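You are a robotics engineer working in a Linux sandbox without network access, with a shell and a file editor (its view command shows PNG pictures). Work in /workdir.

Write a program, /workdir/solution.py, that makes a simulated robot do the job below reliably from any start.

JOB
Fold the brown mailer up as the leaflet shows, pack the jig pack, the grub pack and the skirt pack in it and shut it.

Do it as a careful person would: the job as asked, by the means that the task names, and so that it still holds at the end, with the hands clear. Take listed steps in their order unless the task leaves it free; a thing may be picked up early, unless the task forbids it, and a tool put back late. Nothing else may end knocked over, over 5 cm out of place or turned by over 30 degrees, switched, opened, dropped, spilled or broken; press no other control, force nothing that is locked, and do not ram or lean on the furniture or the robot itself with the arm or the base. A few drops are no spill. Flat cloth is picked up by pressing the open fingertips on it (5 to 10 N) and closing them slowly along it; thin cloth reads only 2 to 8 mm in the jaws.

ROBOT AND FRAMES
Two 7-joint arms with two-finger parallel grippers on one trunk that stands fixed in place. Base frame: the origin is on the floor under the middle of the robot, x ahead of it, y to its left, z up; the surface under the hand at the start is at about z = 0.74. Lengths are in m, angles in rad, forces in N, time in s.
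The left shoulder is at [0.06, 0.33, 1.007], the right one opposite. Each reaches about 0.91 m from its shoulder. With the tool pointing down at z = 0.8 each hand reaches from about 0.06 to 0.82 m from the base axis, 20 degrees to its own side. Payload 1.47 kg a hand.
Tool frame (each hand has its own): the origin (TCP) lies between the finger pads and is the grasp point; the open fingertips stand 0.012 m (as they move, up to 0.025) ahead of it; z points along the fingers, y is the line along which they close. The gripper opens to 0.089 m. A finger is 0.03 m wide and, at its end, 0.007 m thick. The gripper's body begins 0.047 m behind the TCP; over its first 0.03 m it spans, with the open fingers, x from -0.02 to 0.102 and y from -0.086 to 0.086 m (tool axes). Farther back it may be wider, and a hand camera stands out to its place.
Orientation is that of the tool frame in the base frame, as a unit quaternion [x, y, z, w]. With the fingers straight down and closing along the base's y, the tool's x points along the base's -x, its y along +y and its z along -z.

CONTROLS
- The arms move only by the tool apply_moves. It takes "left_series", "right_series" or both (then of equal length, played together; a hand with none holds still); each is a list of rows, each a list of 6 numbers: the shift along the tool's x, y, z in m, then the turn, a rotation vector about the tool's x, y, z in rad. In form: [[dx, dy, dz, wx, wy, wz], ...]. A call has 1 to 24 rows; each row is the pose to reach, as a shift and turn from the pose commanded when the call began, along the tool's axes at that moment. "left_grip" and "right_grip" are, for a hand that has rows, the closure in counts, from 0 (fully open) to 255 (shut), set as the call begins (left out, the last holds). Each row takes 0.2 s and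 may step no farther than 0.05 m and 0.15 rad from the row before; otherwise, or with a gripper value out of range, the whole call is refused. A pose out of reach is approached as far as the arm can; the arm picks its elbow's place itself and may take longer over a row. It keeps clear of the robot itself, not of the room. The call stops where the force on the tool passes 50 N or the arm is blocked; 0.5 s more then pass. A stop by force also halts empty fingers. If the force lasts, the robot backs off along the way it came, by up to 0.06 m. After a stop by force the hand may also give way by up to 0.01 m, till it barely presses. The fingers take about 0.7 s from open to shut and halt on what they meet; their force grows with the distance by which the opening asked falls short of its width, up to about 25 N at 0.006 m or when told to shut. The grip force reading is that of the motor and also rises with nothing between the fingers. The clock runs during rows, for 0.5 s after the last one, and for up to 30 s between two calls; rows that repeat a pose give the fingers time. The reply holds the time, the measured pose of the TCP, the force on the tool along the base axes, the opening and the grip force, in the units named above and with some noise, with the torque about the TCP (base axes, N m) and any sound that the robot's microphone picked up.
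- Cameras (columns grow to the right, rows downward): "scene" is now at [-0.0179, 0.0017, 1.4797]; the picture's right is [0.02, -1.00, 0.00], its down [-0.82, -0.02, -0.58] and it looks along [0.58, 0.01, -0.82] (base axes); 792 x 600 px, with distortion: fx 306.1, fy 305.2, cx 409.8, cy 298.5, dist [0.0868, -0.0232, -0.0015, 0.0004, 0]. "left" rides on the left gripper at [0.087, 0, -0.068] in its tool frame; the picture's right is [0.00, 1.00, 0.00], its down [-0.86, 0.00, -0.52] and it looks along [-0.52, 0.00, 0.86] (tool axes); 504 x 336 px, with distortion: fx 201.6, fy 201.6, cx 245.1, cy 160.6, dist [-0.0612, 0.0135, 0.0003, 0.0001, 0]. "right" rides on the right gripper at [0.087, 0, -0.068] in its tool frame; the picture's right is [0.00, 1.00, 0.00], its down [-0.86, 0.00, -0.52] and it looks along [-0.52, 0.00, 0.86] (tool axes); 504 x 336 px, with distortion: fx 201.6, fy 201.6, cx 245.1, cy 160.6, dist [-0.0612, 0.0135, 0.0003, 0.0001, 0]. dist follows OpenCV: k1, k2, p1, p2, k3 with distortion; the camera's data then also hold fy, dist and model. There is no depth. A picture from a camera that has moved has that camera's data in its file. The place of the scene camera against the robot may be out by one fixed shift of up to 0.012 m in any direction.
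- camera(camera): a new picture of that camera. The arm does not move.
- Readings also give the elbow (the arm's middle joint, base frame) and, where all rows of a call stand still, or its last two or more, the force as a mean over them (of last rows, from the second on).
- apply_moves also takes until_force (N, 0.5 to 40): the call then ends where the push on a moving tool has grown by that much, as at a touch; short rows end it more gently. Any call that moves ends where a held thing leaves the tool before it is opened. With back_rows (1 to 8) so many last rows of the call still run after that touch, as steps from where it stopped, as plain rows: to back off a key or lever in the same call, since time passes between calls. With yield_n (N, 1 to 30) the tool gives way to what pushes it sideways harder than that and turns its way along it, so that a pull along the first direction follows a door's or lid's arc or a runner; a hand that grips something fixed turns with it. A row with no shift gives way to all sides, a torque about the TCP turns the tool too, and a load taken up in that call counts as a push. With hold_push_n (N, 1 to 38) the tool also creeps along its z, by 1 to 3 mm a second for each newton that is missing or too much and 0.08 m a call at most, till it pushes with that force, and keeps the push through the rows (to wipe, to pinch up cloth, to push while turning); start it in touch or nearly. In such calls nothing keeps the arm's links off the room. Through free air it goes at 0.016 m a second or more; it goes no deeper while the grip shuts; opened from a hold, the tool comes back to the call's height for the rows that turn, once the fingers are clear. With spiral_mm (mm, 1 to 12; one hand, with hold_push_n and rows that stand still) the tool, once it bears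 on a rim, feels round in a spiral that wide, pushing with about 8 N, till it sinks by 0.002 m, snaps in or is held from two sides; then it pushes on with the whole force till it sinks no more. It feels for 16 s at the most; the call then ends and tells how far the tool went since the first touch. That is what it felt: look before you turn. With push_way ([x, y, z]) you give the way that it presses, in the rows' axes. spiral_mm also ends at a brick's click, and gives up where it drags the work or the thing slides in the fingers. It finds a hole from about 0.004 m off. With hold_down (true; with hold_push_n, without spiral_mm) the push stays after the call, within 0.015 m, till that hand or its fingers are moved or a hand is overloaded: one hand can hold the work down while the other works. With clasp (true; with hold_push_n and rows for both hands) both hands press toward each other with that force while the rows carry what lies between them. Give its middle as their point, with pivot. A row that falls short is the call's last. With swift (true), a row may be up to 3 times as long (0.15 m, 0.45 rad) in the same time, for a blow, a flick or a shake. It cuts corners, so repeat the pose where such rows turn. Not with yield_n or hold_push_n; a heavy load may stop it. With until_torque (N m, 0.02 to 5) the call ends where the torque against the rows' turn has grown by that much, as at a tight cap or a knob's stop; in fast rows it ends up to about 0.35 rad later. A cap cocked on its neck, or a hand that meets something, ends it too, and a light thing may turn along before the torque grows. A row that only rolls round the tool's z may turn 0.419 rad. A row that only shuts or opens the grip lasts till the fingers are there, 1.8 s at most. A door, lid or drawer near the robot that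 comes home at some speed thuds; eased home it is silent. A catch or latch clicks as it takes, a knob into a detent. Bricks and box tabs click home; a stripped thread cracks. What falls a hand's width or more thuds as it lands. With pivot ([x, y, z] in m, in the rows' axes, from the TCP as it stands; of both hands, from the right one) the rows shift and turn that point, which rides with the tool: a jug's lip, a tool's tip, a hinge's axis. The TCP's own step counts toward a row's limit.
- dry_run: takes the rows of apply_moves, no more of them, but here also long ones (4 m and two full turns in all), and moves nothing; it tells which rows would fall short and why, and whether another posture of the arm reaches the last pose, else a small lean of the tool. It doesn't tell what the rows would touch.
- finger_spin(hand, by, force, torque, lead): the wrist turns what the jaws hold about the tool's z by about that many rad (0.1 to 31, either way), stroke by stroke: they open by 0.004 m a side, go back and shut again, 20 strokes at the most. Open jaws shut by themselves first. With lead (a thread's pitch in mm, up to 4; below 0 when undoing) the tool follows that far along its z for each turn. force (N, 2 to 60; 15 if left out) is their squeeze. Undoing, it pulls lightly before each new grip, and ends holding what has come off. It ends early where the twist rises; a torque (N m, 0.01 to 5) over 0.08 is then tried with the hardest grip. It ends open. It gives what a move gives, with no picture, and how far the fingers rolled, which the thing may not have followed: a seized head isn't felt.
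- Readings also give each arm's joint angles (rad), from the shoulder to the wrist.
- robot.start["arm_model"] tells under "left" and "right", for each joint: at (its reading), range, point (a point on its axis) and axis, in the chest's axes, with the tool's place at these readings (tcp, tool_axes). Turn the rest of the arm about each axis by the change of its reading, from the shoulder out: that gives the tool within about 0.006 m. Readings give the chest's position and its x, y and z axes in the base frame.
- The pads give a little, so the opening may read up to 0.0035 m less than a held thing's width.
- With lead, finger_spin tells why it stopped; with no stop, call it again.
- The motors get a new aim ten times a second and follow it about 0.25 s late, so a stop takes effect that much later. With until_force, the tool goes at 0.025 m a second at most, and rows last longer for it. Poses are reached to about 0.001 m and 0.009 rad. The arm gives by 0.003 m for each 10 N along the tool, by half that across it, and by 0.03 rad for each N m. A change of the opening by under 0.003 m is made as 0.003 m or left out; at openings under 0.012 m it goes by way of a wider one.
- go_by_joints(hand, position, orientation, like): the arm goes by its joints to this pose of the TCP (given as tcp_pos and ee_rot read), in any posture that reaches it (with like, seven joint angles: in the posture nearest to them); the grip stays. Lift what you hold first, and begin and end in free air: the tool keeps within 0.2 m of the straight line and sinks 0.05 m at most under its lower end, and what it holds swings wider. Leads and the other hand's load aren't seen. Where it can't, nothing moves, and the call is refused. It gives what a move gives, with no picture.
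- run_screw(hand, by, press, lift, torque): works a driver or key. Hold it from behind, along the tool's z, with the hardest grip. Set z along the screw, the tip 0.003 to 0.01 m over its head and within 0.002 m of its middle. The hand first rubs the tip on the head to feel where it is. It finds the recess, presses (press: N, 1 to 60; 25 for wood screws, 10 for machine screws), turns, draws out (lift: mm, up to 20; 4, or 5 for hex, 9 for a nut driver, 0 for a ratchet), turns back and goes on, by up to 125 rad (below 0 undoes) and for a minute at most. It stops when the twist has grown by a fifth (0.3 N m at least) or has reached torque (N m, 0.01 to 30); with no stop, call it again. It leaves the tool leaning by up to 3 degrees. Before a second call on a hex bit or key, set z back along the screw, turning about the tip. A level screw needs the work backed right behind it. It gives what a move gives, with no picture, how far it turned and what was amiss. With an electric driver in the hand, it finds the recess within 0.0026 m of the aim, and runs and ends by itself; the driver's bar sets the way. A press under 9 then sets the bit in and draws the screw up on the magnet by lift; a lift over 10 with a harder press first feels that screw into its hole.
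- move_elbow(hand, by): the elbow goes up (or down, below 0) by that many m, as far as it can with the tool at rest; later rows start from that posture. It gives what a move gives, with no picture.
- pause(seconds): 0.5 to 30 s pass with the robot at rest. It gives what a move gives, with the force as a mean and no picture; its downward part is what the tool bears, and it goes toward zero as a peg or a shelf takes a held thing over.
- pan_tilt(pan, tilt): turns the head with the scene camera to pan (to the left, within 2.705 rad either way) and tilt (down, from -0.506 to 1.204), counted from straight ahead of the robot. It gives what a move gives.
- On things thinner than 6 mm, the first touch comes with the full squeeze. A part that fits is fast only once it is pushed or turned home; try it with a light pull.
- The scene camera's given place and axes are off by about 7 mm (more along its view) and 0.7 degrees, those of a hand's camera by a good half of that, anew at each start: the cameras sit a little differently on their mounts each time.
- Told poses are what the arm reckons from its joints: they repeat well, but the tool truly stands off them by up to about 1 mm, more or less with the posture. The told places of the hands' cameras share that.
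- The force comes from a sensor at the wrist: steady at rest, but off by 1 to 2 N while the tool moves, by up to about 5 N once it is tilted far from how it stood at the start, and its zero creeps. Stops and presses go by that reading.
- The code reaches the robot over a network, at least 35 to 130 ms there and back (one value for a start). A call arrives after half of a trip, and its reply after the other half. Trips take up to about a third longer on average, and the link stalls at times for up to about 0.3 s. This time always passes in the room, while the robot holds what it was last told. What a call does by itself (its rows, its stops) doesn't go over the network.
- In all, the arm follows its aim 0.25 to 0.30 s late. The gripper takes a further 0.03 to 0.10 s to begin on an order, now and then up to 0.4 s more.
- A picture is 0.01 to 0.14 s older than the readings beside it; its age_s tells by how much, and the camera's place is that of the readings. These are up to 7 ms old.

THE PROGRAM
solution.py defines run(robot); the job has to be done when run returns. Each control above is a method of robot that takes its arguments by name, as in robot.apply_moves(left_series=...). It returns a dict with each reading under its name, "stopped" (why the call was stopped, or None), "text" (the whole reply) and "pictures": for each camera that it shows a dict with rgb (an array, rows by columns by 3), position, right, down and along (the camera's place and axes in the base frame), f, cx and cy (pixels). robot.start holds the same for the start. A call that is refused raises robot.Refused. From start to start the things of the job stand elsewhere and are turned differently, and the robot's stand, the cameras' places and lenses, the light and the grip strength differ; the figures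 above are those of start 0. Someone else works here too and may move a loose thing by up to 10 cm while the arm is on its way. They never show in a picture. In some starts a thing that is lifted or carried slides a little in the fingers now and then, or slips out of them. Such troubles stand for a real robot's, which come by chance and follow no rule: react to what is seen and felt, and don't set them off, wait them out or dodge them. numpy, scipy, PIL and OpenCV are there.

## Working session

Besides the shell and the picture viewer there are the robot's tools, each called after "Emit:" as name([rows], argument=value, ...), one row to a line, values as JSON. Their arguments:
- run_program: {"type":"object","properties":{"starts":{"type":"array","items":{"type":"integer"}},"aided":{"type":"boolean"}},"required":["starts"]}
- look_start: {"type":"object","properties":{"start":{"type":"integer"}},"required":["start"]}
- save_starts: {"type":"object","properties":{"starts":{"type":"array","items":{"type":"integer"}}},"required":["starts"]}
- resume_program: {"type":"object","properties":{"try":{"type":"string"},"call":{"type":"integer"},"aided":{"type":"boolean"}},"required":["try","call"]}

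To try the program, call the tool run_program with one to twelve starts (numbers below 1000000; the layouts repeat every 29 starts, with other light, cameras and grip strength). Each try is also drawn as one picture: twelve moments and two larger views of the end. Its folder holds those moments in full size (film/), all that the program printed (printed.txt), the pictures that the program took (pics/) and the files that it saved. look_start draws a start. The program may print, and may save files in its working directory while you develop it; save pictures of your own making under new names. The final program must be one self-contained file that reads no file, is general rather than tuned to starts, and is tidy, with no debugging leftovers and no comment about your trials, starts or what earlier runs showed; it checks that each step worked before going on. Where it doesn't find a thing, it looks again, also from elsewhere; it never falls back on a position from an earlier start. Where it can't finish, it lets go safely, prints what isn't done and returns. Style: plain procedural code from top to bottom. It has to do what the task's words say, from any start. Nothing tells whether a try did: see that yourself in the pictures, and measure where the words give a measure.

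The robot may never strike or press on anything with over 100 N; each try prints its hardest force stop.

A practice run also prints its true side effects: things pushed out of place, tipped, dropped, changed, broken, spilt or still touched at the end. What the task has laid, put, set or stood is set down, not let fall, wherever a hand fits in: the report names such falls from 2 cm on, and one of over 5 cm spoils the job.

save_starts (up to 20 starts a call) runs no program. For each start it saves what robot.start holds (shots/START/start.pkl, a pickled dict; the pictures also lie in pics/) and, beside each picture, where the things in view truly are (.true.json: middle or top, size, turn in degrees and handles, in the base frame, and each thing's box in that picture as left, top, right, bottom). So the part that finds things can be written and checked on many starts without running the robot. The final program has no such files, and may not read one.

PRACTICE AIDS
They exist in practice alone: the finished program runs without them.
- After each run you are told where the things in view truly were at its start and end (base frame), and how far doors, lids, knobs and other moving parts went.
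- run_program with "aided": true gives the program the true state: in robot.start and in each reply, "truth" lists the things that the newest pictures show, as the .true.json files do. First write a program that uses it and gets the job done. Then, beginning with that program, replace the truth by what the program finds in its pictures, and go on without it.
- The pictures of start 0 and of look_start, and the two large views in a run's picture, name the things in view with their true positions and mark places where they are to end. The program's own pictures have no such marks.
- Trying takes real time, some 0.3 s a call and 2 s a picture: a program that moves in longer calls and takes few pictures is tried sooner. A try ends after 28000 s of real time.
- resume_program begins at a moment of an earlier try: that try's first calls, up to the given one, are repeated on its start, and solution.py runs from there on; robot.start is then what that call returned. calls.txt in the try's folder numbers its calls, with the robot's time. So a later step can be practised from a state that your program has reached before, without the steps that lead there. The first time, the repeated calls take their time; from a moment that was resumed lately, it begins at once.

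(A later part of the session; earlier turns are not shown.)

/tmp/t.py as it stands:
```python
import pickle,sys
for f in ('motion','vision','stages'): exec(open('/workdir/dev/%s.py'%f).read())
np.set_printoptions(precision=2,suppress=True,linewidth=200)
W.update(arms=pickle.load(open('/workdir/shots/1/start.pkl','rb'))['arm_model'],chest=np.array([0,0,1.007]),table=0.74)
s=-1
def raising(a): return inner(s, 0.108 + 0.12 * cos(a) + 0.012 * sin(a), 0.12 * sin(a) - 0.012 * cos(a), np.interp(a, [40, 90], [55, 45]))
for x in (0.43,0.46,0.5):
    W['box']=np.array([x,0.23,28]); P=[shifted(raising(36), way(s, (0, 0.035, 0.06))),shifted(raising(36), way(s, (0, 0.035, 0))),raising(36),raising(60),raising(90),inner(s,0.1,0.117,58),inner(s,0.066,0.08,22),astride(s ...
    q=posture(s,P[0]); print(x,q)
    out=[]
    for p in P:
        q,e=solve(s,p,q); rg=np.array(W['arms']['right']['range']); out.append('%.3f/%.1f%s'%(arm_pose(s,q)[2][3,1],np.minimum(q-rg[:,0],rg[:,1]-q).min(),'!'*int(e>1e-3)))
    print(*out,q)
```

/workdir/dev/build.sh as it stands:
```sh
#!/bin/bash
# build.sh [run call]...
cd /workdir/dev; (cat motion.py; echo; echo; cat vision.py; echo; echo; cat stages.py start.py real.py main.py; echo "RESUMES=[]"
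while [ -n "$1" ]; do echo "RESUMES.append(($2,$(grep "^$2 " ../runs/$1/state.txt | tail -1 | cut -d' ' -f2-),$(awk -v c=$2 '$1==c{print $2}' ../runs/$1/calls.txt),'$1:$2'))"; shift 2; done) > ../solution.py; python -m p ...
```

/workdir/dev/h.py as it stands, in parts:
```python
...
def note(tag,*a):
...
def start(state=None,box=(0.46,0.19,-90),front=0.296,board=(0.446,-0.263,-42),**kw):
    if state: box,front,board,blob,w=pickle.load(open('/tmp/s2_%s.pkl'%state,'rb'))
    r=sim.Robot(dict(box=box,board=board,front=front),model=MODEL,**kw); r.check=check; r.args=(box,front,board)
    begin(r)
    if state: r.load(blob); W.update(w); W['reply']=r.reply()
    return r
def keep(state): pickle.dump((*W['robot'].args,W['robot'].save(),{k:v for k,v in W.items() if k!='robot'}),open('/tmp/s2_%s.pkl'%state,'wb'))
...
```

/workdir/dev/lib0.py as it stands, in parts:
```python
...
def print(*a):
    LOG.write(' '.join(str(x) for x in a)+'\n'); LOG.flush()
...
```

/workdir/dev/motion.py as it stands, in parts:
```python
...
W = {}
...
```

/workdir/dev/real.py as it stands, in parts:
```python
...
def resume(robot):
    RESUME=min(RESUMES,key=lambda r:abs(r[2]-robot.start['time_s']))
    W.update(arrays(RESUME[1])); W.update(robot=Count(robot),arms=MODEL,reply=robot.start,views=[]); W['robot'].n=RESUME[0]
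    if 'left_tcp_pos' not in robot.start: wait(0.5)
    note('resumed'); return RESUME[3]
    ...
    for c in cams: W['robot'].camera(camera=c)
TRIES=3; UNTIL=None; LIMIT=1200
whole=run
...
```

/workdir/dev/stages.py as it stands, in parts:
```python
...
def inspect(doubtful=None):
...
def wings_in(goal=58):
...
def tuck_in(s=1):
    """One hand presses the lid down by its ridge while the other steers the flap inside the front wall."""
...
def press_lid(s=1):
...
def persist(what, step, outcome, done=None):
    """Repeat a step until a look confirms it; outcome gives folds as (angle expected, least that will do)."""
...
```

```bash
cd /workdir/dev; cat vision.py; cat h.py; cat sum.py; cat /tmp/r.sh; ls /tmp/s2_*
```

```text
EAR = np.array([(3, 0), (71, 0), (68, 38), (55, 63), (6, 63), (3, 60)]) / 1000
WING = np.array([(3, 0), (4.5, 11), (9, 21), (15.5, 31), (25, 41), (38, 51), (57, 63.5), (100, 63.5), (122.5, 0)]) / 1000
FLAP = np.array([(0, -92.5), (46, -92.5), (60, -86), (66, -72), (66, 72), (60, 86), (46, 92.5), (0, 92.5)]) / 1000


def oblong(u0, u1, v0, v1):
    return np.array([(u0, v0), (u1, v0), (u1, v1), (u0, v1)])


def blank():
    """The panels as (parent, point of the hinge, its axis, outline); u points to the lid and v to the left."""
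    panels = {'floor': (None, (0, 0), (0, 0, 1), oblong(-0.0665, 0.0665, -0.108, 0.108)),
              'front': ('floor', (-0.0665, 0), (0, 1, 0), oblong(-0.0735, 0, -0.105, 0.105)),
              'back': ('floor', (0.0665, 0), (0, -1, 0), oblong(0, 0.0725, -0.105, 0.105)),
              'lid': ('back', (0.0725, 0), (0, -1, 0), oblong(0, 0.130, -0.097, 0.097)),
              'flap': ('lid', (0.130, 0), (0, -1, 0), FLAP)}
    for s, side in HAND.items():
        panels[side + ' front ear'] = ('front', (0, 0.105 * s), (s, 0, 0), EAR * (-1, s))
        panels[side + ' back ear'] = ('back', (0, 0.105 * s), (s, 0, 0), EAR * (1, s))
        panels[side + ' wing'] = ('lid', (0, 0.097 * s), (s, 0, 0), WING * (1, s))
        panels[side + ' wall'] = ('floor', (0, 0.108 * s), (s, 0, 0), oblong(-0.068, 0.068, 0, 0.073 * s))
        panels[side + ' top'] = (side + ' wall', (0, 0.073 * s), (s, 0, 0), oblong(-0.061, 0.061, 0, 0.007 * s))
        panels[side + ' inner'] = (side + ' top', (0, 0.007 * s), (s, 0, 0), oblong(-0.061, 0.061, 0, 0.072 * s))
    return panels


def rim(outline):
    """Points round an outline, each with its outward direction; corners have none."""
    points = []
    for a, b in zip(outline, np.roll(outline, -1, axis=0)):
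        out = unit((b - a)[::-1] * (1, -1))
        out *= np.sign(out @ (a - outline.mean(0)))
        n = int(np.linalg.norm(b - a) / 0.007)
        points += [[(*a, 0), (0, 0, 0)]] + [[(*(a + (b - a) * (k + 0.5) / n), 0), (*out, 0)] for k in range(n)]
    return np.array(points, float)


PANELS = blank()
RIMS = {name: rim(panel[3]) for name, panel in PANELS.items()}
ENDS = np.cumsum([len(points) for points in RIMS.values()])[:-1]


def shape(box, folds):
    """Rim points of the mailer in the base frame, with their outward directions and their panels' normals."""
    placed, parts = {None: (turn(UP, box[2]), np.array([box[0], box[1], W['table'] + 0.0015]))}, []
    for name, (parent, point, axis, _) in PANELS.items():
        R, p = placed[parent]
        R, p = placed[name] = R @ cv2.Rodrigues(np.radians(folds.get(name, 0.0)) * np.array(axis, float))[0], p + R[:, :2] @ point
        points = RIMS[name] @ R.T
        parts.append((points[:, 0] + p, points[:, 1], np.tile(R[:, 2], (len(points), 1))))
    return [np.vstack(part) for part in zip(*parts)]


def view_of(name, picture):
    """A picture freed of distortion and colour cast, with its pixels sorted into card and table."""
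    K = np.array([[picture['f'], 0, picture['cx']], [0, picture['fy'], picture['cy']], [0, 0, 1.0]])
    rgb = cv2.undistort(np.asarray(picture['rgb'], np.float32), K, np.array(picture['dist'], float)) + 1
    smooth = cv2.GaussianBlur(rgb, (0, 0), 0.8)
    if name not in W['tint']:
        red, green, blue = smooth.reshape(-1, 3).T
        greenish = smooth.reshape(-1, 3)[(green ** 2 > 1.27 * red * blue) & (green > 1.04 * red) & (green > 25)]
        if len(greenish) < 3000:
            return None
        W['tint'][name] = np.median(greenish / greenish[:, 1:2], axis=0) / (0.79, 1, 0.86)
    rgb, smooth = rgb / W['tint'][name].astype(np.float32), smooth / W['tint'][name].astype(np.float32)
    red, green, blue = smooth.transpose(2, 0, 1)
    return dict(name=name, K=K, rgb=rgb, smooth=smooth, position=np.array(picture['position'], float),
                axes=np.array([picture['right'], picture['down'], picture['along']], float),
                card=(red > 1.1 * green) & (red < 1.55 * green) & (blue < 0.83 * green) & (red > 14),
                table=(red < 0.89 * green) & (blue < 0.96 * green) & (blue > 0.68 * green) & (green > 14))


def project(view, points, mounts=None):
    """Pixels and depths of points, with the camera's mounting error taken out."""
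    error = (mounts or W['mounts'])[view['name']]
    local = ((points - view['position']) @ view['axes'].T - error[:3]) @ cv2.Rodrigues(error[3:])[0]
    depth = local[..., 2]
    return (local / np.maximum(depth, 0.005)[..., None]) @ view['K'][:2].T, depth


def sample(image, pixels):
    pixels = pixels.astype(np.float32)
    return cv2.remap(image.astype(np.float32), pixels[..., 0], pixels[..., 1], cv2.INTER_LINEAR)


def silhouette(view, points, normals):
    mask = np.zeros(view['card'].shape, np.uint8)
    pixels, depth = project(view, np.stack([points + 0.0015 * normals, points - 0.0015 * normals], axis=1))
    for panel, ahead in zip(np.split(pixels, ENDS), np.split(depth > 0.02, ENDS)):
        if ahead.sum() > 2:
            cv2.fillConvexPoly(mask, cv2.convexHull((panel[ahead] * 8).round().astype(np.int32)), 1, shift=3)
    return mask > 0


def overlap(views, box, folds):
    """Areas of card and of table that the mailer would cover in the views, in this state."""
    points, _, normals = shape(box, folds)
    areas = np.zeros(2)
    for view in views:
        mask = silhouette(view, points, normals)
        pixel = np.linalg.norm(view['position'] - spot(1, 0.04 * UP)) / view['K'][0, 0]
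        areas += [pixel ** 2 * np.count_nonzero(mask & view[kind]) for kind in ('card', 'table')]
    return areas


def match(views, box, folds, strictness=1):
    return overlap(views, box, folds) @ (1, -strictness)


def climb(views, box, folds):
    """Shift and turn the pose for as long as the mailer's silhouette matches clearly better."""
    best = match(views, box, folds)
    for step in (0.04, 0.02, 0.01):
        while True:
            score, pose = max((match(views, box + nudge, folds), tuple(box + nudge))
                              for nudge in np.vstack([np.eye(3), -np.eye(3)]) * step * (1, 1, 300))
            if score < best + 0.01 * abs(best) + 1e-5:
                break
            best, box = score, np.array(pose)
    return box


def find_edges(view, points, outward, normals, reach):
    """Where the picture shows the step from card to table near each point of the mailer's silhouette."""
    pixels, depth = project(view, points)
    along = project(view, points + 0.001 * np.cross(normals, outward))[0] - pixels
    across = along[:, ::-1] * (1, -1) / np.maximum(np.linalg.norm(along, axis=1), 1e-9)[:, None]
    across *= np.sign(np.sum(across * (project(view, points + 0.001 * outward)[0] - pixels), axis=1))[:, None]
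    face = 0.0015 * np.sign(np.sum(across * (project(view, points + 0.001 * normals)[0] - pixels), axis=1))
    pixels = project(view, points + face[:, None] * normals)[0]
    steps = np.arange(-reach - 3, reach + 3.1, 0.5)
    lines = pixels[:, None] + steps[:, None] * across[:, None]
    covered = sample(silhouette(view, points, normals), pixels[:, None] + np.array([[2.0], [3.0], [4.5]]) * across[:, None])
    card, table = sample(view['card'], lines) > 0.5, sample(view['table'], lines) > 0.5
    step = card[:, :-12] & card[:, 1:-11] & table[:, 11:-1] & table[:, 12:]
    step[:, 1:-1] &= step[:, 2:] | step[:, :-2]
    use = np.flatnonzero((depth > 0.05) & (np.linalg.norm(along, axis=1) > 0.1) & (covered.max(1) < 0.5) & step.any(1))
    first = np.argmin(np.where(step[use], np.abs(steps[6:-6]), np.inf), axis=1)
    offset, warmth = steps[6 + first], view['rgb'][..., 0] - 0.79 * view['rgb'][..., 1]
    for _ in range(2 if len(use) else 0):
        window = offset[:, None] + np.arange(-3.25, 3.3, 0.5)
        profile = sample(warmth, pixels[use, None] + window[..., None] * across[use, None])
        inside, outside = profile[:, :3].mean(1, keepdims=True), profile[:, -3:].mean(1, keepdims=True)
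        offset += 0.5 * np.clip((profile - outside) / np.maximum(inside - outside, 2), 0, 1)[:, 3:-3].sum(1) - 2
    return use, face[use, None], across[use], pixels[use] + offset[:, None] * across[use]


def fit(views, box, folds, loose, cameras=(), reaches=(12, 8, 5, 3, 3)):
    """Fit the pose, the loose folds (name: spread in degrees) and the named cameras' mounts to the edges."""
    def unpack(x):
        mounts = {**W['mounts'], **dict(zip(cameras, x[3 + len(loose):].reshape(-1, 6)))}
        return x[:3], {**folds, **dict(zip(loose, x[3:]))}, mounts

    def misses(x):
        pose, angles, mounts = unpack(x)
        points, _, normals = shape(pose, angles)
        return np.concatenate([np.sum(across * (project(view, points[use] + face * normals[use], mounts)[0] - found), axis=1)
                               for view, (use, face, across, found) in zip(views, edges)])

    guess = np.r_[box, [folds.get(name, 0.0) for name in loose], np.zeros(6 * len(cameras))]
    spread = np.r_[0.02, 0.02, 10, list(loose.values()), np.tile([0.003] * 3 + [0.004] * 3, len(cameras))]
    x = np.r_[guess[:3 + len(loose)], np.ravel([W['mounts'][name] for name in cameras])]
    for reach in reaches:
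        edges = [find_edges(view, *shape(*unpack(x)[:2]), reach) for view in views]
        miss = misses(x)
        J = np.column_stack([(misses(x + 0.01 * nudge) - miss) / 0.01 for nudge in np.diag(spread)])
        change = np.zeros(len(x))
        for _ in range(6):
            weight = 1 / (1 + ((miss + J @ change) / (0.25 * reach)) ** 2) / (0.3 * reach) ** 2
            change = np.linalg.solve(J.T * weight @ J + np.eye(len(x)), (guess - x) / spread - J.T @ (weight * miss))
        x = x + change * spread
        W['mounts'] = unpack(x)[2]
    return *unpack(x)[:2], misses(x)


def from_above(view, kind, xs, ys, z):
    """One layer of a view, laid out on a level plane."""
    pixels, depth = project(view, np.stack(np.broadcast_arrays(xs[:, None], ys, z), axis=-1))
    pixels[depth < 0.05] = -9
    return sample(view[kind], pixels)


def search_blank(views):
    """Rough pose of the flat blank anywhere on the table."""
    cell, half = 0.006, 60
    xs, ys = np.arange(-0.1, 1.2, cell), np.arange(-0.7, 1.0, cell)
    votes = sum(from_above(view, 'card', xs, ys, W['table']) - from_above(view, 'table', xs, ys, W['table']) for view in views)
    best = (-np.inf, None)
    for yaw in range(-180, 180, 4):
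        stencil = np.zeros((2 * half + 1, 2 * half + 1), np.uint8)
        for panel in np.split(shape((0, 0, yaw), {})[0], ENDS):
            cv2.fillConvexPoly(stencil, cv2.convexHull((panel[:, 1::-1] / cell + half).round().astype(np.int32)), 1)
        stencil = 1.5 * stencil - 0.5 * cv2.dilate(stencil, np.ones((7, 7), np.uint8))
        score = cv2.filter2D(np.clip(votes, -1, 1), -1, stencil.astype(np.float32), borderType=cv2.BORDER_CONSTANT)
        i, j = np.unravel_index(score.argmax(), score.shape)
        best = max(best, (score[i, j], (xs[i], ys[j], yaw)))
    return np.array(best[1])


def table_edge(views):
    """x of the table's front edge, as seen from above by the hand cameras."""
    xs, ys, found = np.arange(0.12, 0.6, 0.001), np.arange(-0.1, 0.5, 0.01), []
    for view in views:
        rgb, green = (from_above(view, kind, xs, ys, W['table']) for kind in ('rgb', 'table'))
        card = from_above(view, 'card', xs, ys, W['table'])
        for k in range(len(ys)):
            i = np.argmax(np.convolve(green[:, k] > 0.5, np.ones(25), 'valid') == 25)
            if i > 20 and rgb[i - 20, k].min() > 8 and green[:i - 8, k].max() < 0.5 and card[i - 20:i, k].max() < 0.5:
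                share = rgb[i - 10:i + 11, k] @ (-1, 1, 0)
                share = np.clip((share - share[:3].mean()) / max(share[-3:].mean() - share[:3].mean(), 1), 0, 1)
                found.append(xs[i + 10] + 0.0005 - 0.001 * share.sum())
    return np.median(found) if len(found) > 15 else None


def snapshots(names=('scene', 'left', 'right')):
    wait(0.5)
    views = [view_of(name, W['robot'].camera(camera=name)['pictures'][name]) for name in names]
    return [view for view in views if view]


def well_seen(views, box, folds, miss):
    card, table = overlap(views, box, folds)
    note('fit', len(miss), np.count_nonzero(np.abs(miss) < 1), round(table / max(card, 1e-9), 3))
    return table < 0.06 * card and np.count_nonzero(np.abs(miss) < 1) > max(50, 0.55 * len(miss))


def look(doubtful=None):
    """Measure the mailer's pose and folds; the doubtful ones (name: angle hoped for) may stand at any angle."""
    def better(new, old):
        return match(views, *new, 5) > match(views, *old, 5) + 0.015 * match(views, *old)

    W['views'] = views = snapshots()
    doubtful = doubtful or {}
    hoped, unchanged = ((climb(views, W['box'], folds), folds) for folds in (W['folds'] | doubtful, W['folds']))
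    box, folds = unchanged if better(unchanged, hoped) else hoped
    for name in 2 * list(doubtful):
        other = max((folds | {name: a} for a in range(-10, 131, 10)), key=lambda angles: match(views, box, angles, 5))
        if better((box, other), (box, folds)):
            box, folds = climb(views, box, other), other
    loose = {name: 8 if name in doubtful else 3 for name in PANELS if name not in W['fixed']}
    box, folds, miss = fit(views, box, folds, loose)
    if not well_seen(views, box, folds, miss):
        raise Setback('the mailer could not be made out')
    W['box'], W['folds'] = box, folds
    seen()


def check_unmoved():
    views = snapshots()
    box = climb(views, W['box'], W['folds'])
    note('unmoved', box - W['box'])
    if match(views, box, W['folds']) > 1.05 * match(views, W['box'], W['folds']):
        raise Setback('the mailer has moved')


def in_box(point):
    return turn(UP, -W['box'][2]) @ (point - spot(1, np.zeros(3)))


def pack_blobs(view, height):
    """Oblongs of a pack's size and colour as (misfit, middle, direction of the long side, is on the bare table)."""
    cell = 0.0015
    xs, ys = np.arange(0.15, 0.95, cell), np.arange(-0.6, 0.6, cell)
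    mask = (from_above(view, 'pack', xs, ys, W['table'] + height) > 0.5).astype(np.uint8)
    mask = cv2.morphologyEx(mask, cv2.MORPH_CLOSE, cv2.getStructuringElement(cv2.MORPH_ELLIPSE, (9, 9)))
    for contour in cv2.findContours(mask, cv2.RETR_EXTERNAL, cv2.CHAIN_APPROX_SIMPLE)[0]:
        corners = cv2.boxPoints(cv2.minAreaRect(contour))[:, ::-1] * cell + (xs[0], ys[0])
        short, long = sorted(np.diff(corners[:3], axis=0), key=np.linalg.norm)
        size = np.array([np.linalg.norm(long), np.linalg.norm(short)])
        if np.all((size > (0.075, 0.034)) & (size < (0.122, 0.072))) and cv2.contourArea(cv2.convexHull(contour)) * cell ** 2 > 0.8 * size.prod():
            middle = np.r_[corners.mean(0), W['table'] + height]
            beside = [middle + np.r_[0.034 * side * unit(short) + k * long, 0] for side in (1, -1) for k in (-0.3, 0, 0.3)]
            bare = sample(view['table'], project(view, np.array([beside]))[0]).mean() > 0.6
            yield np.abs(size - (0.095, 0.046)).sum(), middle, np.degrees(np.arctan2(long[1], long[0])), bare


def pack_colour(view, name):
    """Pixels that have the pack's own colour, or its hue under a lamp's glare."""
    red, green, blue = view['smooth'].transpose(2, 0, 1)
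    level = np.median(green[view['table'] | view['card']])
    r, g, b = ((layer / level) ** 2.2 for layer in (red, green, blue))
    if name == 'jig':
        plain = (red > 1.5 * green) & (blue < np.where(r > 0.4, 0.54, 0.38) * green)
        glared = (r - b > 0.7) & (np.abs(g - b - 0.22 * (r - b)) < 0.1 * (r - b))
    elif name == 'grub':
        plain = (red < 0.78 * green) & (blue < 0.68 * green)
        glared = (g - r > 0.5) & (g - b > 0.9 * (g - r)) & (r > 1)
    else:
        plain = (red < 0.82 * green) & (blue > 1.33 * green)
        glared = (b - r > 0.7) & (g - r < 0.55 * (b - r))
    glared = cv2.morphologyEx((glared & (green < 235)).astype(np.uint8), cv2.MORPH_OPEN, np.ones((3, 3), np.uint8))
    return (plain | (glared > 0)) & (red + green + blue > 45)


def find_pack(views, name):
    """Middle and direction of a pack that lies on the order board, on the table or in the mailer; None if unseen."""
    found, (points, _, normals) = [], shape(W['box'], W['folds'])
    for view in views:
        mailer = silhouette(view, points, normals)
        view['pack'] = pack_colour(view, name)
        for height in (0.008, 0.011, 0.020):
            for misfit, middle, yaw, bare in pack_blobs(view, height):
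                inside = np.all(np.abs(in_box(middle)[:2]) < (0.066, 0.1))
                hidden = not inside and sample(mailer, project(view, middle[None, None])[0]).item() > 0.5
                if height == (0.011 if inside else 0.008 if bare else 0.020) and not hidden:
                    found.append((misfit + 0.02 * np.linalg.norm(view['position'] - middle), middle, yaw))
    return min(found, key=lambda entry: entry[0])[1:] if found else None
import sys,os,pickle,time; sys.path.insert(0,'/workdir/dev')
import sim, numpy as np
np.set_printoptions(precision=4,suppress=True,linewidth=220)
MODEL=pickle.load(open('/workdir/shots/1/start.pkl','rb'))['arm_model']
G={}
for f in ('motion','vision','stages','start'): exec(compile(open('/workdir/dev/%s.py'%f).read(),f,'exec'),G)
globals().update({k:v for k,v in G.items() if not k.startswith('__')})
QUIET=set(os.environ.get('Q','hold,table,edge').split(','))
def short(n): return ''.join(w[0] for w in n.split()).upper() if n not in('lid',) else 'lid'
LAST={}
def note(tag,*a):
    if tag in QUIET: return
    r=W['robot']; t=r.truth(); ch=[]
    for x in t:
        if 'now' in x:
            n=x['name'][13:]
            if abs(x['now']-LAST.get(n,0))>1.9: ch.append('%s=%.0f'%(short(n),x['now'])); LAST[n]=x['now']
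    for x in t[1:4]:
        pose=(*np.round(np.array(x['centre'])-[*t[0]['centre'][:2],0.74],3).tolist(),round(x['yaw']),round(x['tilt']))
        if abs(pose[1])<0.15 and abs(pose[0])<0.1 and pose!=LAST.get(x['name']): ch.append(x['name'][:3]+str(pose)); LAST[x['name']]=pose
    b=t[0]; pose=(round(b['centre'][0],3),round(b['centre'][1],3),round(b['yaw']+90,1),b['tilt'])
    if pose!=LAST.get('pose'): ch.append(str(pose)); LAST['pose']=pose
    touched=r.touched()
    if os.environ.get('V') or touched or BAD or tag.isupper() or tag=='seen':
        print('%5.1f'%r.d.time,tag,*[np.round(x,1) if isinstance(x,np.ndarray) and np.abs(x).max()>0.3 else x for x in a],' '.join(ch) if os.environ.get('V') else '','||',touched,*['IK:'+k for k in sorted(BAD)],flush=True); BAD.clear()
G['note']=note
NAMES={'front':'front wall','back':'back wall','lid':'lid','flap':'tuck flap'}
for h_ in('left','right'): NAMES.update({h_+' front ear':h_+' front ear',h_+' back ear':h_+' back ear',h_+' wing':h_+' lid wing',h_+' wall':h_+' outer wall',h_+' top':h_+' wall top',h_+' inner':h_+' inner wall'})
def seen():
    t=W['robot'].truth(); b=t[0]; T={x['name'][13:]:x['now'] for x in t if 'now' in x}
    e=W['box']-[b['centre'][0],b['centre'][1],b['yaw']+90]
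    note('seen',np.round(e*[1000,1000,1],1).tolist(),' '.join('%s %.0f/%.0f'%(short(v),W['folds'][k],T[v]) for k,v in NAMES.items() if abs(W['folds'][k]-T[v])>4))
G['seen']=seen
BAD=set(); Q={}
def check(h,p,R,like=None):
    s=1 if h=='left' else -1; rg=np.array(MODEL[h]['range'])
    if like is not None:
        q=np.array(like); e=np.linalg.norm(arm_pose(s,q)[0]-p)
        if s in Q:
            P=[arm_pose(s,Q[s][0]+(q-Q[s][0])*k/8) for k in range(9)]; y=min(x[2][3,1] for x in P)
            if s==-1 and y<-0.33: BAD.add('swing elbow%.3f'%y)
            dev=max(np.linalg.norm(x[0]-(P[0][0]+(P[-1][0]-P[0][0])*k/8)) for k,x in enumerate(P))
            if dev>0.06: BAD.add('swing dev%.2f'%dev)
    elif s not in Q: q=posture(s,(p,R)); e=0
    elif np.linalg.norm(p-Q[s][1])<0.01 and np.abs(R-Q[s][2]).max()<0.05: return
    else: q,e=solve(s,(p,R),Q[s][0].copy())
    Q[s]=(q,p,R); mg=np.minimum(q-rg[:,0],rg[:,1]-q); y=arm_pose(s,q)[2][3,1]
    if s==-1 and y<-0.33: BAD.add('right elbow%.2f'%y)
    if e>1e-3: BAD.add('%s reach'%h); del Q[s]
    elif q[3]<0.75: BAD.add('%s far'%h)
    for i in np.where(mg<0.15)[0]: BAD.add('%s j%d%s'%(h,i+1,'!' if mg[i]<0 else ''))
def sync():
    b=W['robot'].truth()[0]; W['box']=np.array([b['centre'][0],b['centre'][1],b['yaw']+90])
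def start(state=None,box=(0.46,0.19,-90),front=0.296,board=(0.446,-0.263,-42),**kw):
    if state: box,front,board,blob,w=pickle.load(open('/tmp/s2_%s.pkl'%state,'rb'))
    r=sim.Robot(dict(box=box,board=board,front=front),model=MODEL,**kw); r.check=check; r.args=(box,front,board)
    begin(r)
    if state: r.load(blob); W.update(w); W['reply']=r.reply()
    return r
def keep(state): pickle.dump((*W['robot'].args,W['robot'].save(),{k:v for k,v in W.items() if k!='robot'}),open('/tmp/s2_%s.pkl'%state,'wb'))
def err(s):
    p,R=measured(s); p0,R0=W['aim'][s]
    return 'err mm %s'%(np.round((p-p0)*1000,1))
G['err']=err
G['nn']=lambda s,*a: note(*a, force(s), err(s), opening(s))
def keeping(tag):
    old=G['persist']
    def persist(what,*a,**k):
        keep(tag+'_'+what.replace(' ','_')); old(what,*a,**k)
    G['persist']=persist
import sys,glob,re
for d in sorted(glob.glob('/workdir/runs/%s_start*'%sys.argv[1]),key=lambda d:int(d.split('start')[1])):
    try: L=open(d+'/log.txt').read().splitlines()
    except FileNotFoundError: L=[]
    P=open(d+'/printed.txt').read().strip().splitlines()
    print('==',d.split('/')[-1],L[-2][:40] if len(L)>1 else '',L[-1:],'|',P[-1][:150] if P else '')
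    el=[(float(re.findall(r'[-\d.]+',l)[2]),l.split()[1]) for l in L if 'ELBOW' in l]
    if el: print('   elbow',min(el),[n for y,n in el if y<-0.345])
    for l in L:
        if re.search('TROUBLE|NOT DONE|REFUSED|SETBACK| rock 0|NOTE',l) and not re.search('heard : click|stops so far|: stopped in row',l): print('  ',l[:170].strip())
cd /workdir/dev; PYTHONPATH=$PYTHONPATH:. python "${1:-/tmp/t.py}" "${@:2}"
/tmp/s2_0_crease_the_tuck_flap.pkl
/tmp/s2_0_fold_the_back_wall.pkl
/tmp/s2_0_fold_the_front_wall.pkl
/tmp/s2_0_fold_the_left_ears_in.pkl
/tmp/s2_0_fold_the_left_side_wall.pkl
/tmp/s2_0_fold_the_right_ears_in.pkl
/tmp/s2_0_fold_the_right_side_wall.pkl
/tmp/s2_0_fold_the_tuck_flap.pkl
/tmp/s2_0_fold_the_wings_of_the_lid.pkl
/tmp/s2_0_pack_the_grub_pack.pkl
/tmp/s2_0_pack_the_jig_pack.pkl
/tmp/s2_0_pack_the_skirt_pack.pkl
/tmp/s2_0_raise_the_back_wall.pkl
/tmp/s2_0_shut_the_lid.pkl
/tmp/s2_15_crease_the_tuck_flap.pkl
/tmp/s2_15_fold_the_back_wall.pkl
/tmp/s2_15_fold_the_front_wall.pkl
/tmp/s2_15_fold_the_left_ears_in.pkl
/tmp/s2_15_fold_the_left_side_wall.pkl
/tmp/s2_15_fold_the_right_ears_in.pkl
/tmp/s2_15_fold_the_right_side_wall.pkl
/tmp/s2_15_fold_the_tuck_flap.pkl
/tmp/s2_15_fold_the_wings_of_the_lid.pkl
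/tmp/s2_15_pack_the_grub_pack.pkl
/tmp/s2_15_pack_the_jig_pack.pkl
/tmp/s2_15_pack_the_skirt_pack.pkl
/tmp/s2_15_raise_the_back_wall.pkl
/tmp/s2_15_shut_the_lid.pkl
/tmp/s2_9_fold_the_back_wall.pkl
/tmp/s2_9_fold_the_front_wall.pkl
/tmp/s2_9_fold_the_left_ears_in.pkl
/tmp/s2_9_fold_the_left_side_wall.pkl
/tmp/s2_9_fold_the_right_ears_in.pkl
/tmp/s2_9_fold_the_right_side_wall.pkl
/tmp/s2_9_pack_the_grub_pack.pkl
/tmp/s2_9_pack_the_jig_pack.pkl
/tmp/s2_9_pack_the_skirt_pack.pkl
/tmp/s2_9_raise_the_back_wall.pkl
```

```bash
cd /workdir/dev; cat /tmp/t.py; cat > /tmp/t.py <<'E'
from h import *
r=start(sys.argv[1])
print(W['box'],W['folds'], W['edge'])
tuck_in()
note('END')
inspect({'lid':76,'flap':100})
press_lid()
note('END')
E
time V=1 /tmp/r.sh /tmp/t.py 15_shut_the_lid; grep -n -A14 "DONE put the wings" ../runs/056_start1/log.txt | cut -c1-220; grep -n -B14 "DONE put the wings" ../runs/056_start1/log.txt | cut -c1-220
```

```text
import pickle,sys
for f in ('motion','vision','stages'): exec(open('/workdir/dev/%s.py'%f).read())
np.set_printoptions(precision=2,suppress=True,linewidth=200)
W.update(arms=pickle.load(open('/workdir/shots/1/start.pkl','rb'))['arm_model'],chest=np.array([0,0,1.007]),table=0.74)
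s=-1
def raising(a): return inner(s, 0.108 + 0.12 * cos(a) + 0.012 * sin(a), 0.12 * sin(a) - 0.012 * cos(a), np.interp(a, [40, 90], [55, 45]))
for x in (0.43,0.46,0.5):
    W['box']=np.array([x,0.23,28]); P=[shifted(raising(36), way(s, (0, 0.035, 0.06))),shifted(raising(36), way(s, (0, 0.035, 0))),raising(36),raising(60),raising(90),inner(s,0.1,0.117,58),inner(s,0.066,0.08,22),astride(s,0.03)]
    q=posture(s,P[0]); print(x,q)
    out=[]
    for p in P:
        q,e=solve(s,p,q); rg=np.array(W['arms']['right']['range']); out.append('%.3f/%.1f%s'%(arm_pose(s,q)[2][3,1],np.minimum(q-rg[:,0],rg[:,1]-q).min(),'!'*int(e>1e-3)))
    print(*out,q)
[ 0.4192  0.1539 -3.1923] {'floor': 0.0, 'front': 90, 'back': 90, 'lid': np.float64(-3.6497741696430164), 'flap': np.float64(103.6058690592068), 'left front ear': 90, 'left back ear': 90, 'left wing': np.float64(50.18185391356964), 'left wall': 90, 'left top': 83, 'left inner': 97, 'right front ear': 90, 'right back ear': 90, 'right wing': np.float64(46.87274381281581), 'right wall': 90, 'right top': 83, 'right inner': 97} 0.24680078018617246
628.3 unmoved [0. 0. 0.] FW=85 BW=87 TF=103 LFE=90 LBE=90 LLW=49 LOW=89 LWT=94 LIW=85 RFE=90 RBE=90 RLW=49 ROW=89 RWT=76 RIW=103 jig(0.003, 0.058, 0.011, -2, 0) gru(0.001, -0.057, 0.011, -3, 0) ski(-0.001, 0.002, 0.011, -3, 0) (0.419, 0.153, -2.4, 0.0) || 
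636.1 tuck (53, 118) [-0.5  0.  -0.2] [-0.2 -0.5  4.3] BW=92 lid=49 TF=119 LLW=2 RLW=2 RWT=94 RIW=85 (0.42, 0.153, -2.5, 0.0) || R tip|tuck flap 18N, L tip|tuck flap 1N, lid|R tip 16N
637.9 tuck (62, 118) [-0.6  0.  -0.3] [ 0.6 -0.2  3.4] lid=60 TF=115 LLW=-1 RLW=-1 RWT=92 RIW=88 gru(0.0, -0.057, 0.011, -3, 0) ski(-0.001, 0.002, 0.011, -4, 0) (0.421, 0.154, -2.6, 0.0) || lid|R tip 7N, L tip|tuck flap 1N IK:left j4
639.9 tuck (72, 107) [0. 0. 0.] [ 1.1 -0.2  3.2] BW=89 lid=72 TF=102 LLW=-3 RLW=-3 RWT=94 RIW=86 || lid|R tip 4N, L tip|tuck flap 1N IK:left j4
641.3 guide away (0.421, 0.154, -2.6, 0.2) || lid|R tip 3N IK:left j4
643.9 tucked [ 0.2 -0.2  4.7] lid=88 LLW=-18 LWT=97 LIW=83 RLW=-19 (0.42, 0.154, -2.7, 0.0) || lid|R tip 5N
645.9 tucked BW=84 lid=34 LLW=36 LWT=93 LIW=86 RLW=36 RWT=80 RIW=100 (0.421, 0.154, -2.7, 0.0) || lid|R tip 5N
645.9 END  || 
654.6 fit 714 428 0.005  || 
654.6 seen [5.9, 0.2, 0.0] FW 90/84 BW 90/84 lid 27/34 LWT 83/93 LIW 97/86  || 
659.7 unmoved [0. 0. 0.]  || 
664.5 press lid 0.084 [-5.1  0.6 11.4] err mm [-2.6  0.3  6.4] 0 lid=68 TF=109 LLW=7 LWT=88 LIW=91 RLW=7 jig(0.007, 0.058, 0.025, -3, 13) gru(0.002, -0.057, 0.024, -4, 13) ski(0.002, 0.002, 0.025, -4, 13) (0.433, 0.153, -3.3, 12.6) || L tip|tuck flap 1N, L rib|tuck flap 1N, L body|lid 15N, L body|tuck flap 3N, L elbow|lid ~1mm, L elbow|tuck flap 10N, L knuckle|tuck flap ~3mm, front wall|L rib 6N, L knuckle|lid ~6mm
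666.5 END lid=33 TF=103 LLW=39 RLW=39 jig(0.003, 0.06, 0.011, -4, 0) gru(-0.004, -0.057, 0.011, -6, 0) ski(-0.002, 0.003, 0.011, -7, 0) (0.453, 0.152, -5.2, 0.0) || front wall|L rib 4N, L body|lid 7N, L elbow|tuck flap 9N, L body|tuck flap ~0mm, L knuckle|lid ~6mm, L knuckle|tuck flap ~3mm, L elbow|lid ~1mm, L rib|tuck flap 0N
197:733.2 #461 DONE put the wings inside 
198-738.5 #466 unmoved [0. 0. 0.] elbowL[0.02 0.32 1.3 ]
199-742.1 #467 tuck (46, 82) [-0.5  1.1  0.8] [1.2 0.4 1.8] bro(0.461,0.153,0.741,-5,0) gru(0.004,-0.058,0.011,-1,0)
200-744.6 #468 tuck (53, 118) [-1.8  0.5  1.2] [1.2 0.1 1.8] bro(0.457,0.154,0.741,-7,0) lid=37 TF=116
201-746.0 #469 tuck (62, 116) [-1.7  1.4  1.2] [ 3.  -1.1  3.3] bro(0.455,0.155,0.741,-7,0) lid=39 TF=117
202-747.5 #470 tuck (71, 107) [-1.   1.4  3.5] [ 3.9 -2.3  5.3] bro(0.454,0.155,0.741,-8,0) lid=41 TF=113
203-748.7 #471 tuck (76, 102) [-1.3  1.7  3.9] [ 4.  -2.7  6.8] bro(0.453,0.155,0.741,-7,0) lid=43 TF=112
204-751.9 #472 guide away bro(0.447,0.158,0.741,-9,0) TF=100 elbowL[0.03 0.6  1.13]
205-754.1 #473 tucked [ 2.6 -2.4  8.1] bro(0.442,0.16,0.741,-10,0)
206-756.4 #474 tucked bro(0.432,0.163,0.741,-13,0) lid=36
207-768.0 #481 fit 680 634 0.011 elbowL[0.08 0.34 1.3 ]
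208-768.0 #481 seen [0.3, -0.1, 0.3]  
209-768.0 #481 NOT DONE tuck the flap in 
210-774.1 #486 unmoved [0. 0. 0.] 
211-777.7 #487 tuck (46, 82) [-0.5  1.4  0.9] [1.3 0.6 1.3] bro(0.422,0.168,0.741,-16,0) jig(0.008,0.06,0.011,0,0) lid=37 TF=102
183-701.8 #440 seen [1.2, 0.4, -0.1]  
184-701.8 #440 DONE crease the tuck flap 
185-707.3 #445 unmoved [0. 0. 0.] 
186-710.2 #446 clasp -0.003 [-0.   2.6  0.3] [-0.2 -3.3  0.6] bro(0.476,0.151,0.741,-1,0) ski(0.004,0.0,0.011,0,0) LLW=88 RLW=89 lid=-1
187-711.4 #447 clasp -0.0055 [ 0.1  5.2 -0.3] [-0.7 -5.8  0.6] bro(0.476,0.15,0.741,-1,0) LLW=90 RLW=91
188-712.6 #448 clasp -0.0074 [-0.3  6.8 -0.4] [-0.7 -7.6  0.9] LLW=91 RLW=92
189-713.9 #449 clasp -0.0088 [-0.2  8.4 -0.6] [-0.8 -9.   1. ] bro(0.477,0.15,0.742,0,0)
190-715.1 #450 clasp -0.0099 [-0.1  9.6 -0.7] [ -0.7 -10.5   1.2] bro(0.477,0.151,0.741,0,0) LLW=92 RLW=93
191-718.0 #451 lid 20 [-0.1  9.6  3.7] [ -0.1 -11.4   4.8] lid=15
192-720.2 #452 lid 38 [-1.2 10.5  2.8] [ -0.5 -12.2   4.2] lid=33
193-722.9 #453 lid 58.0 [-0.3  9.8  1.6] [ -0.2 -10.9   1.8] bro(0.478,0.151,0.741,-1,0) lid=54
194-725.7 #454 wings inside bro(0.471,0.151,0.741,-2,0) jig(0.005,0.058,0.011,0,0) RWT=82 LLW=88 RLW=88 lid=36
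195-733.2 #461 fit 664 611 0.012 
196-733.2 #461 seen [0.1, -0.6, 0.2]  
197:733.2 #461 DONE put the wings inside 
real	0m7.824s
user	0m7.891s
sys	0m0.123s
```

```bash
cd /workdir/dev; cat > /tmp/t.py <<'E'
from h import *
r=start(sys.argv[1])
wings_in()
inspect({'lid':40,'left wing':88,'right wing':88})
keep(sys.argv[1]+'2')
print(W['box'],W['folds'], W['edge'])
tuck_in()
note('END')
inspect({'lid':76,'flap':100})
press_lid()
note('END')
E
time V=1 /tmp/r.sh /tmp/t.py 15_shut_the_lid | tail -22;  V=1 /tmp/r.sh /tmp/t.py 0_shut_the_lid | tail -22
```

```text
634.9 clasp -0.007742141754258227 [ 1.2 10.4  0.4] [ -1.  -10.9   0.9]  || L lid wing|L tip 10N, R lid wing|R tip 11N
637.7 lid 20 [0.2 9.6 4.2] [ -1.  -10.3   2.9] BW=92 lid=10 gru(0.001, -0.057, 0.011, -2, 0) (0.419, 0.153, -2.1, 0.0) || L lid wing|L tip 10N, R lid wing|R tip 12N
639.9 lid 38 [-1.6  9.8  3.2] [  0.4 -11.3   2.6] lid=28 jig(0.002, 0.058, 0.011, -2, 0) || L lid wing|L tip 10N, R lid wing|R tip 12N
642.5 lid 58.0 [-0.6 10.4  3. ] [ -0.7 -10.1  -0. ] lid=48 jig(0.003, 0.058, 0.011, -2, 0) (0.42, 0.154, -2.2, 0.0) || L lid wing|L tip 11N, R lid wing|R tip 12N
645.3 wings inside lid=27 LLW=86 RLW=86 jig(0.002, 0.058, 0.011, -2, 0) gru(0.001, -0.057, 0.011, -3, 0) (0.417, 0.154, -2.3, 0.0) || L lid wing|L tip 11N, R lid wing|R tip 11N
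655.2 fit 794 631 0.0 lid=15 LLW=52 RLW=79 RWT=80 RIW=100 ||  IK:right elbow-0.33 IK:right elbow-0.34 IK:right elbow-0.35 IK:right elbow-0.36
655.2 seen [0.1, -0.1, -0.0] FW 90/85 LWT 83/94 LIW 97/85 RLW 92/79  || 
[ 0.4172  0.1541 -2.3454] {'floor': 0.0, 'front': 90, 'back': 90, 'lid': np.float64(16.916785405485562), 'flap': np.float64(101.56804246115678), 'left front ear': 90, 'left back ear': 90, 'left wing': np.float64(52.61907989281526), 'left wall': 90, 'left top': 83, 'left inner': 97, 'right front ear': 90, 'right back ear': 90, 'right wing': np.float64(91.85907961190485), 'right wall': 90, 'right top': 83, 'right inner': 97} 0.24680078018617246
658.9 unmoved [0. 0. 0.]  || 
664.5 tuck (53, 118) [-0.5  0.   0.3] [-1.7  0.2  4.3] lid=50 TF=118 LLW=2 RLW=88 jig(0.003, 0.058, 0.011, -2, 0) gru(-0.0, -0.057, 0.011, -3, 0) ski(-0.001, 0.002, 0.011, -4, 0) (0.418, 0.154, -2.9, 0.0) || R tip|tuck flap 14N, lid|R tip 15N, L tip|tuck flap 1N IK:left j4
666.3 tuck (62, 118) [-0.5 -0.  -0.3] [-0.3  0.2  3.6] lid=59 TF=114 LLW=-2 LWT=96 LIW=83 (0.42, 0.154, -3.0, 0.0) || lid|R tip 6N, L tip|tuck flap 1N IK:left j4
668.3 tuck (72, 107) [0. 0. 0.] [0.2 0.3 2.8] lid=70 TF=102 LLW=-6 || lid|R tip 5N, L tip|tuck flap 1N IK:left j4
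669.7 guide away  || lid|R tip 3N IK:left j4 IK:left j4!
672.3 tucked [-0.4  0.2  2.9] lid=87 LLW=-19 || lid|R tip 3N
674.3 tucked BW=88 lid=43 LLW=18 LWT=94 LIW=86 RWT=78 RIW=102 || lid|R tip 3N
674.3 END  || 
683.0 fit 702 361 0.01 lid=39 LLW=26 || 
688.7 fit 538 345 0.008 BW=85 LLW=29 || 
688.7 seen [-4.1, 0.5, -1.1] FW 90/85 BW 90/85 lid 29/37 TF 110/102 LWT 83/94 LIW 97/85 RLW 93/87 RWT 83/78 RIW 97/102  || 
705.8 unmoved [0. 0. 0.] lid=35 LLW=34 || 
710.6 press lid 0.084 [-5.4  0.9 12.2] err mm [-2.7  0.4  6.8] 0 BW=83 lid=65 TF=104 LLW=8 LWT=87 LIW=92 jig(0.008, 0.058, 0.022, -4, 10) gru(0.001, -0.057, 0.021, -5, 10) ski(0.003, 0.002, 0.022, -6, 10) (0.435, 0.153, -4.3, 9.8) || L tip|tuck flap 0N, L rib|tuck flap 1N, L body|lid 13N, L body|tuck flap 12N, L elbow|tuck flap ~7mm, front wall|L rib 4N, front wall|L tip 4N
712.6 END lid=49 LLW=16 jig(0.008, 0.059, 0.011, -6, 0) gru(-0.004, -0.058, 0.011, -8, 0) ski(0.001, 0.002, 0.011, -8, 0) (0.445, 0.153, -6.7, 0.0) || front wall|L tip 4N, front wall|L rib 2N, L body|lid 12N, L body|tuck flap 2N, L elbow|tuck flap ~7mm
688.1 wings inside lid=23 LLW=84 RLW=86 (0.448, 0.152, -0.5, 0.0) || L lid wing|L tip 12N, R lid wing|R tip 12N
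698.0 fit 833 574 0.0 lid=15 LLW=51 RLW=79 RWT=80 RIW=100 ||  IK:right elbow-0.33 IK:right elbow-0.34
698.0 seen [0.1, -0.7, -0.1] FW 90/85 LWT 83/94 LIW 97/85 RLW 85/79  || 
[ 0.4477  0.1509 -0.6327] {'floor': 0.0, 'front': 90, 'back': 90, 'lid': np.float64(16.56081667457495), 'flap': np.float64(101.05974529081388), 'left front ear': 90, 'left back ear': 90, 'left wing': np.float64(51.08949731614817), 'left wall': 90, 'left top': 83, 'left inner': 97, 'right front ear': 90, 'right back ear': 90, 'right wing': np.float64(85.45340682529243), 'right wall': 90, 'right top': 83, 'right inner': 97} 0.2963749994944845
701.7 unmoved [0. 0. 0.]  || 
707.3 tuck (53, 118) [-0.5 -0.   0.2] [-1.8  0.1  4.5] lid=50 TF=118 LLW=2 RLW=88 jig(-0.001, 0.059, 0.011, -2, 0) gru(-0.003, -0.056, 0.011, -2, 0) ski(-0.001, 0.003, 0.011, -2, 0) (0.449, 0.151, -1.0, 0.0) || R tip|tuck flap 14N, lid|R tip 13N, L tip|tuck flap 1N
709.1 tuck (62, 118) [-0.5 -0.  -0.3] [-0.2  0.2  3.6] lid=59 TF=114 LLW=-2 LWT=96 LIW=83 jig(-0.0, 0.059, 0.011, -2, 0) (0.451, 0.151, -1.2, 0.0) || lid|R tip 6N, L tip|tuck flap 1N
711.1 tuck (72, 107) [0. 0. 0.] [0.2 0.2 2.8] lid=70 TF=102 LLW=-6 || lid|R tip 4N, L tip|tuck flap 0N
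712.5 guide away  || lid|R tip 3N IK:left j4
715.1 tucked [-0.4  0.2  2.9] lid=87 LLW=-19 || lid|R tip 3N
717.1 tucked BW=88 lid=43 LLW=18 LWT=94 LIW=86 RIW=102 || lid|R tip 3N, R tip|tuck flap 0N
717.1 END  || 
725.8 fit 668 440 0.009 lid=39 LLW=26 || 
725.8 seen [5.3, -0.4, -0.0] FW 90/85 BW 90/86 lid 35/39 LLW 50/26 LWT 83/94 LIW 97/85 RWT 83/78 RIW 97/102  || 
730.9 unmoved [0. 0. 0.] BW=85 LLW=29 || 
735.7 press lid 0.084 [-2.6  0.2  5. ] err mm [-1.3  0.1  2.9] 0 BW=83 lid=69 TF=118 LLW=5 LWT=91 LIW=89 jig(0.002, 0.059, 0.023, -2, 10) gru(-0.002, -0.056, 0.023, -3, 10) ski(0.001, 0.003, 0.023, -3, 10) (0.467, 0.151, -1.8, 10.2) || L tip|tuck flap 1N, L rib|tuck flap 4N, L knuckle|lid ~1mm, L knuckle|tuck flap 1N, L elbow|lid 10N, L body|lid ~1mm, L body|tuck flap ~2mm, L elbow|tuck flap ~1mm, front wall|L rib 4N
737.1 press lid 0.079 [-3.4  0.1  7.2] err mm [-1.7  0.1  4. ] 0 LWT=89 LIW=91 jig(0.002, 0.059, 0.021, -3, 8) gru(-0.002, -0.056, 0.021, -3, 8) ski(0.0, 0.003, 0.021, -3, 8) (0.471, 0.151, -1.9, 8.3) || front wall|L rib 4N, L elbow|lid 7N, L knuckle|tuck flap 6N, L rib|tuck flap 3N, L body|lid ~1mm, L body|tuck flap ~2mm, L knuckle|lid ~1mm, L elbow|tuck flap ~1mm
738.3 press lid 0.076 [-3.8  0.1  8.2] err mm [-1.9  0.1  4.6] 0 TF=116 LWT=86 LIW=93 RWT=78 jig(0.002, 0.059, 0.019, -3, 7) gru(-0.002, -0.056, 0.019, -3, 7) ski(0.0, 0.003, 0.019, -3, 7) (0.473, 0.151, -1.9, 7.1) || front wall|L rib 6N, L elbow|lid 7N, L knuckle|tuck flap 8N, L rib|tuck flap 3N, L body|lid ~1mm, L body|tuck flap ~2mm, L knuckle|lid ~1mm, L elbow|tuck flap ~1mm
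739.5 press lid 0.074 [-4.   0.1  8.6] err mm [-2.   0.1  4.8] 0 FW=83 LWT=84 LIW=95 jig(0.002, 0.059, 0.018, -3, 6) gru(-0.003, -0.056, 0.018, -3, 6) ski(0.0, 0.003, 0.018, -3, 6) (0.475, 0.15, -1.9, 6.2) || front wall|L rib 6N, L elbow|lid 7N, L knuckle|tuck flap 9N, L rib|tuck flap 3N, L body|lid ~1mm, L body|tuck flap ~2mm, L knuckle|lid ~1mm, L elbow|tuck flap ~1mm
740.7 press lid 0.072 [-4.2  0.1  9. ] err mm [-2.1  0.1  5.1] 0 lid=71 LIW=97 RIW=104 jig(0.001, 0.059, 0.017, -3, 5) gru(-0.003, -0.056, 0.017, -3, 5) ski(-0.0, 0.003, 0.017, -3, 5) (0.477, 0.15, -1.9, 5.3) || front wall|L rib 7N, L elbow|lid 7N, L knuckle|tuck flap 11N, L rib|tuck flap 3N, L body|lid ~1mm, L body|tuck flap ~2mm, L knuckle|lid ~1mm, L elbow|tuck flap ~1mm
741.9 press lid 0.07 [-4.3  0.1  9.4] err mm [-2.2  0.1  5.3] 0 TF=114 LWT=80 RWT=75 jig(0.001, 0.059, 0.016, -3, 4) gru(-0.003, -0.056, 0.016, -3, 4) ski(-0.0, 0.003, 0.016, -3, 4) (0.479, 0.15, -1.9, 4.4) || front wall|L rib 8N, L elbow|lid 7N, L knuckle|tuck flap 12N, L rib|tuck flap 3N, L body|tuck flap ~2mm, L knuckle|lid ~1mm, L elbow|tuck flap ~1mm, L body|lid ~1mm
744.3 END lid=51 TF=102 LLW=15 LWT=85 LIW=95 jig(-0.004, 0.06, 0.011, -2, 0) gru(-0.008, -0.056, 0.011, -3, 0) ski(-0.005, 0.003, 0.011, -3, 0) (0.486, 0.15, -2.0, 0.0) || front wall|L rib 7N, L elbow|lid 6N, L knuckle|tuck flap 12N, L rib|tuck flap 3N, L body|lid 0N, L body|tuck flap ~0mm, L knuckle|lid ~1mm, L elbow|tuck flap 1N
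real	0m15.881s
user	0m15.976s
sys	0m0.140s
```

```bash
cd /workdir/dev; cat > main.py <<'E'
def main(robot):
    which=resume(robot)
    persist('tuck the flap in', tuck_in, {'lid': (76, 65), 'flap': (100, 88), 'left wing': (89, 75), 'right wing': (89, 75)})
    persist('shut the lid', press_lid, {'lid': (90, 86.5), 'flap': (95, 80)})
E
sed -i 's/^TRIES=3;/TRIES=1;/' real.py; ./build.sh 056_start1 461 056_start10 479; grep "DONE put the wings" ../runs/056_start*/log.txt
```

```text
../runs/056_start1/log.txt:733.2 #461 DONE put the wings inside 
../runs/056_start10/log.txt:740.5 #479 DONE put the wings inside 
../runs/056_start12/log.txt:712.1 #462 DONE put the wings inside 
../runs/056_start14/log.txt:779.6 #510 DONE put the wings inside 
../runs/056_start17/log.txt:733.7 #456 DONE put the wings inside 
../runs/056_start19/log.txt:734.5 #481 DONE put the wings inside 
../runs/056_start2/log.txt:776.9 #526 DONE put the wings inside 
../runs/056_start3/log.txt:707.4 #463 DONE put the wings inside 
../runs/056_start4/log.txt:806.3 #499 DONE put the wings inside 
../runs/056_start6/log.txt:732.9 #487 DONE put the wings inside 
../runs/056_start7/log.txt:740.2 #463 DONE put the wings inside 
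```

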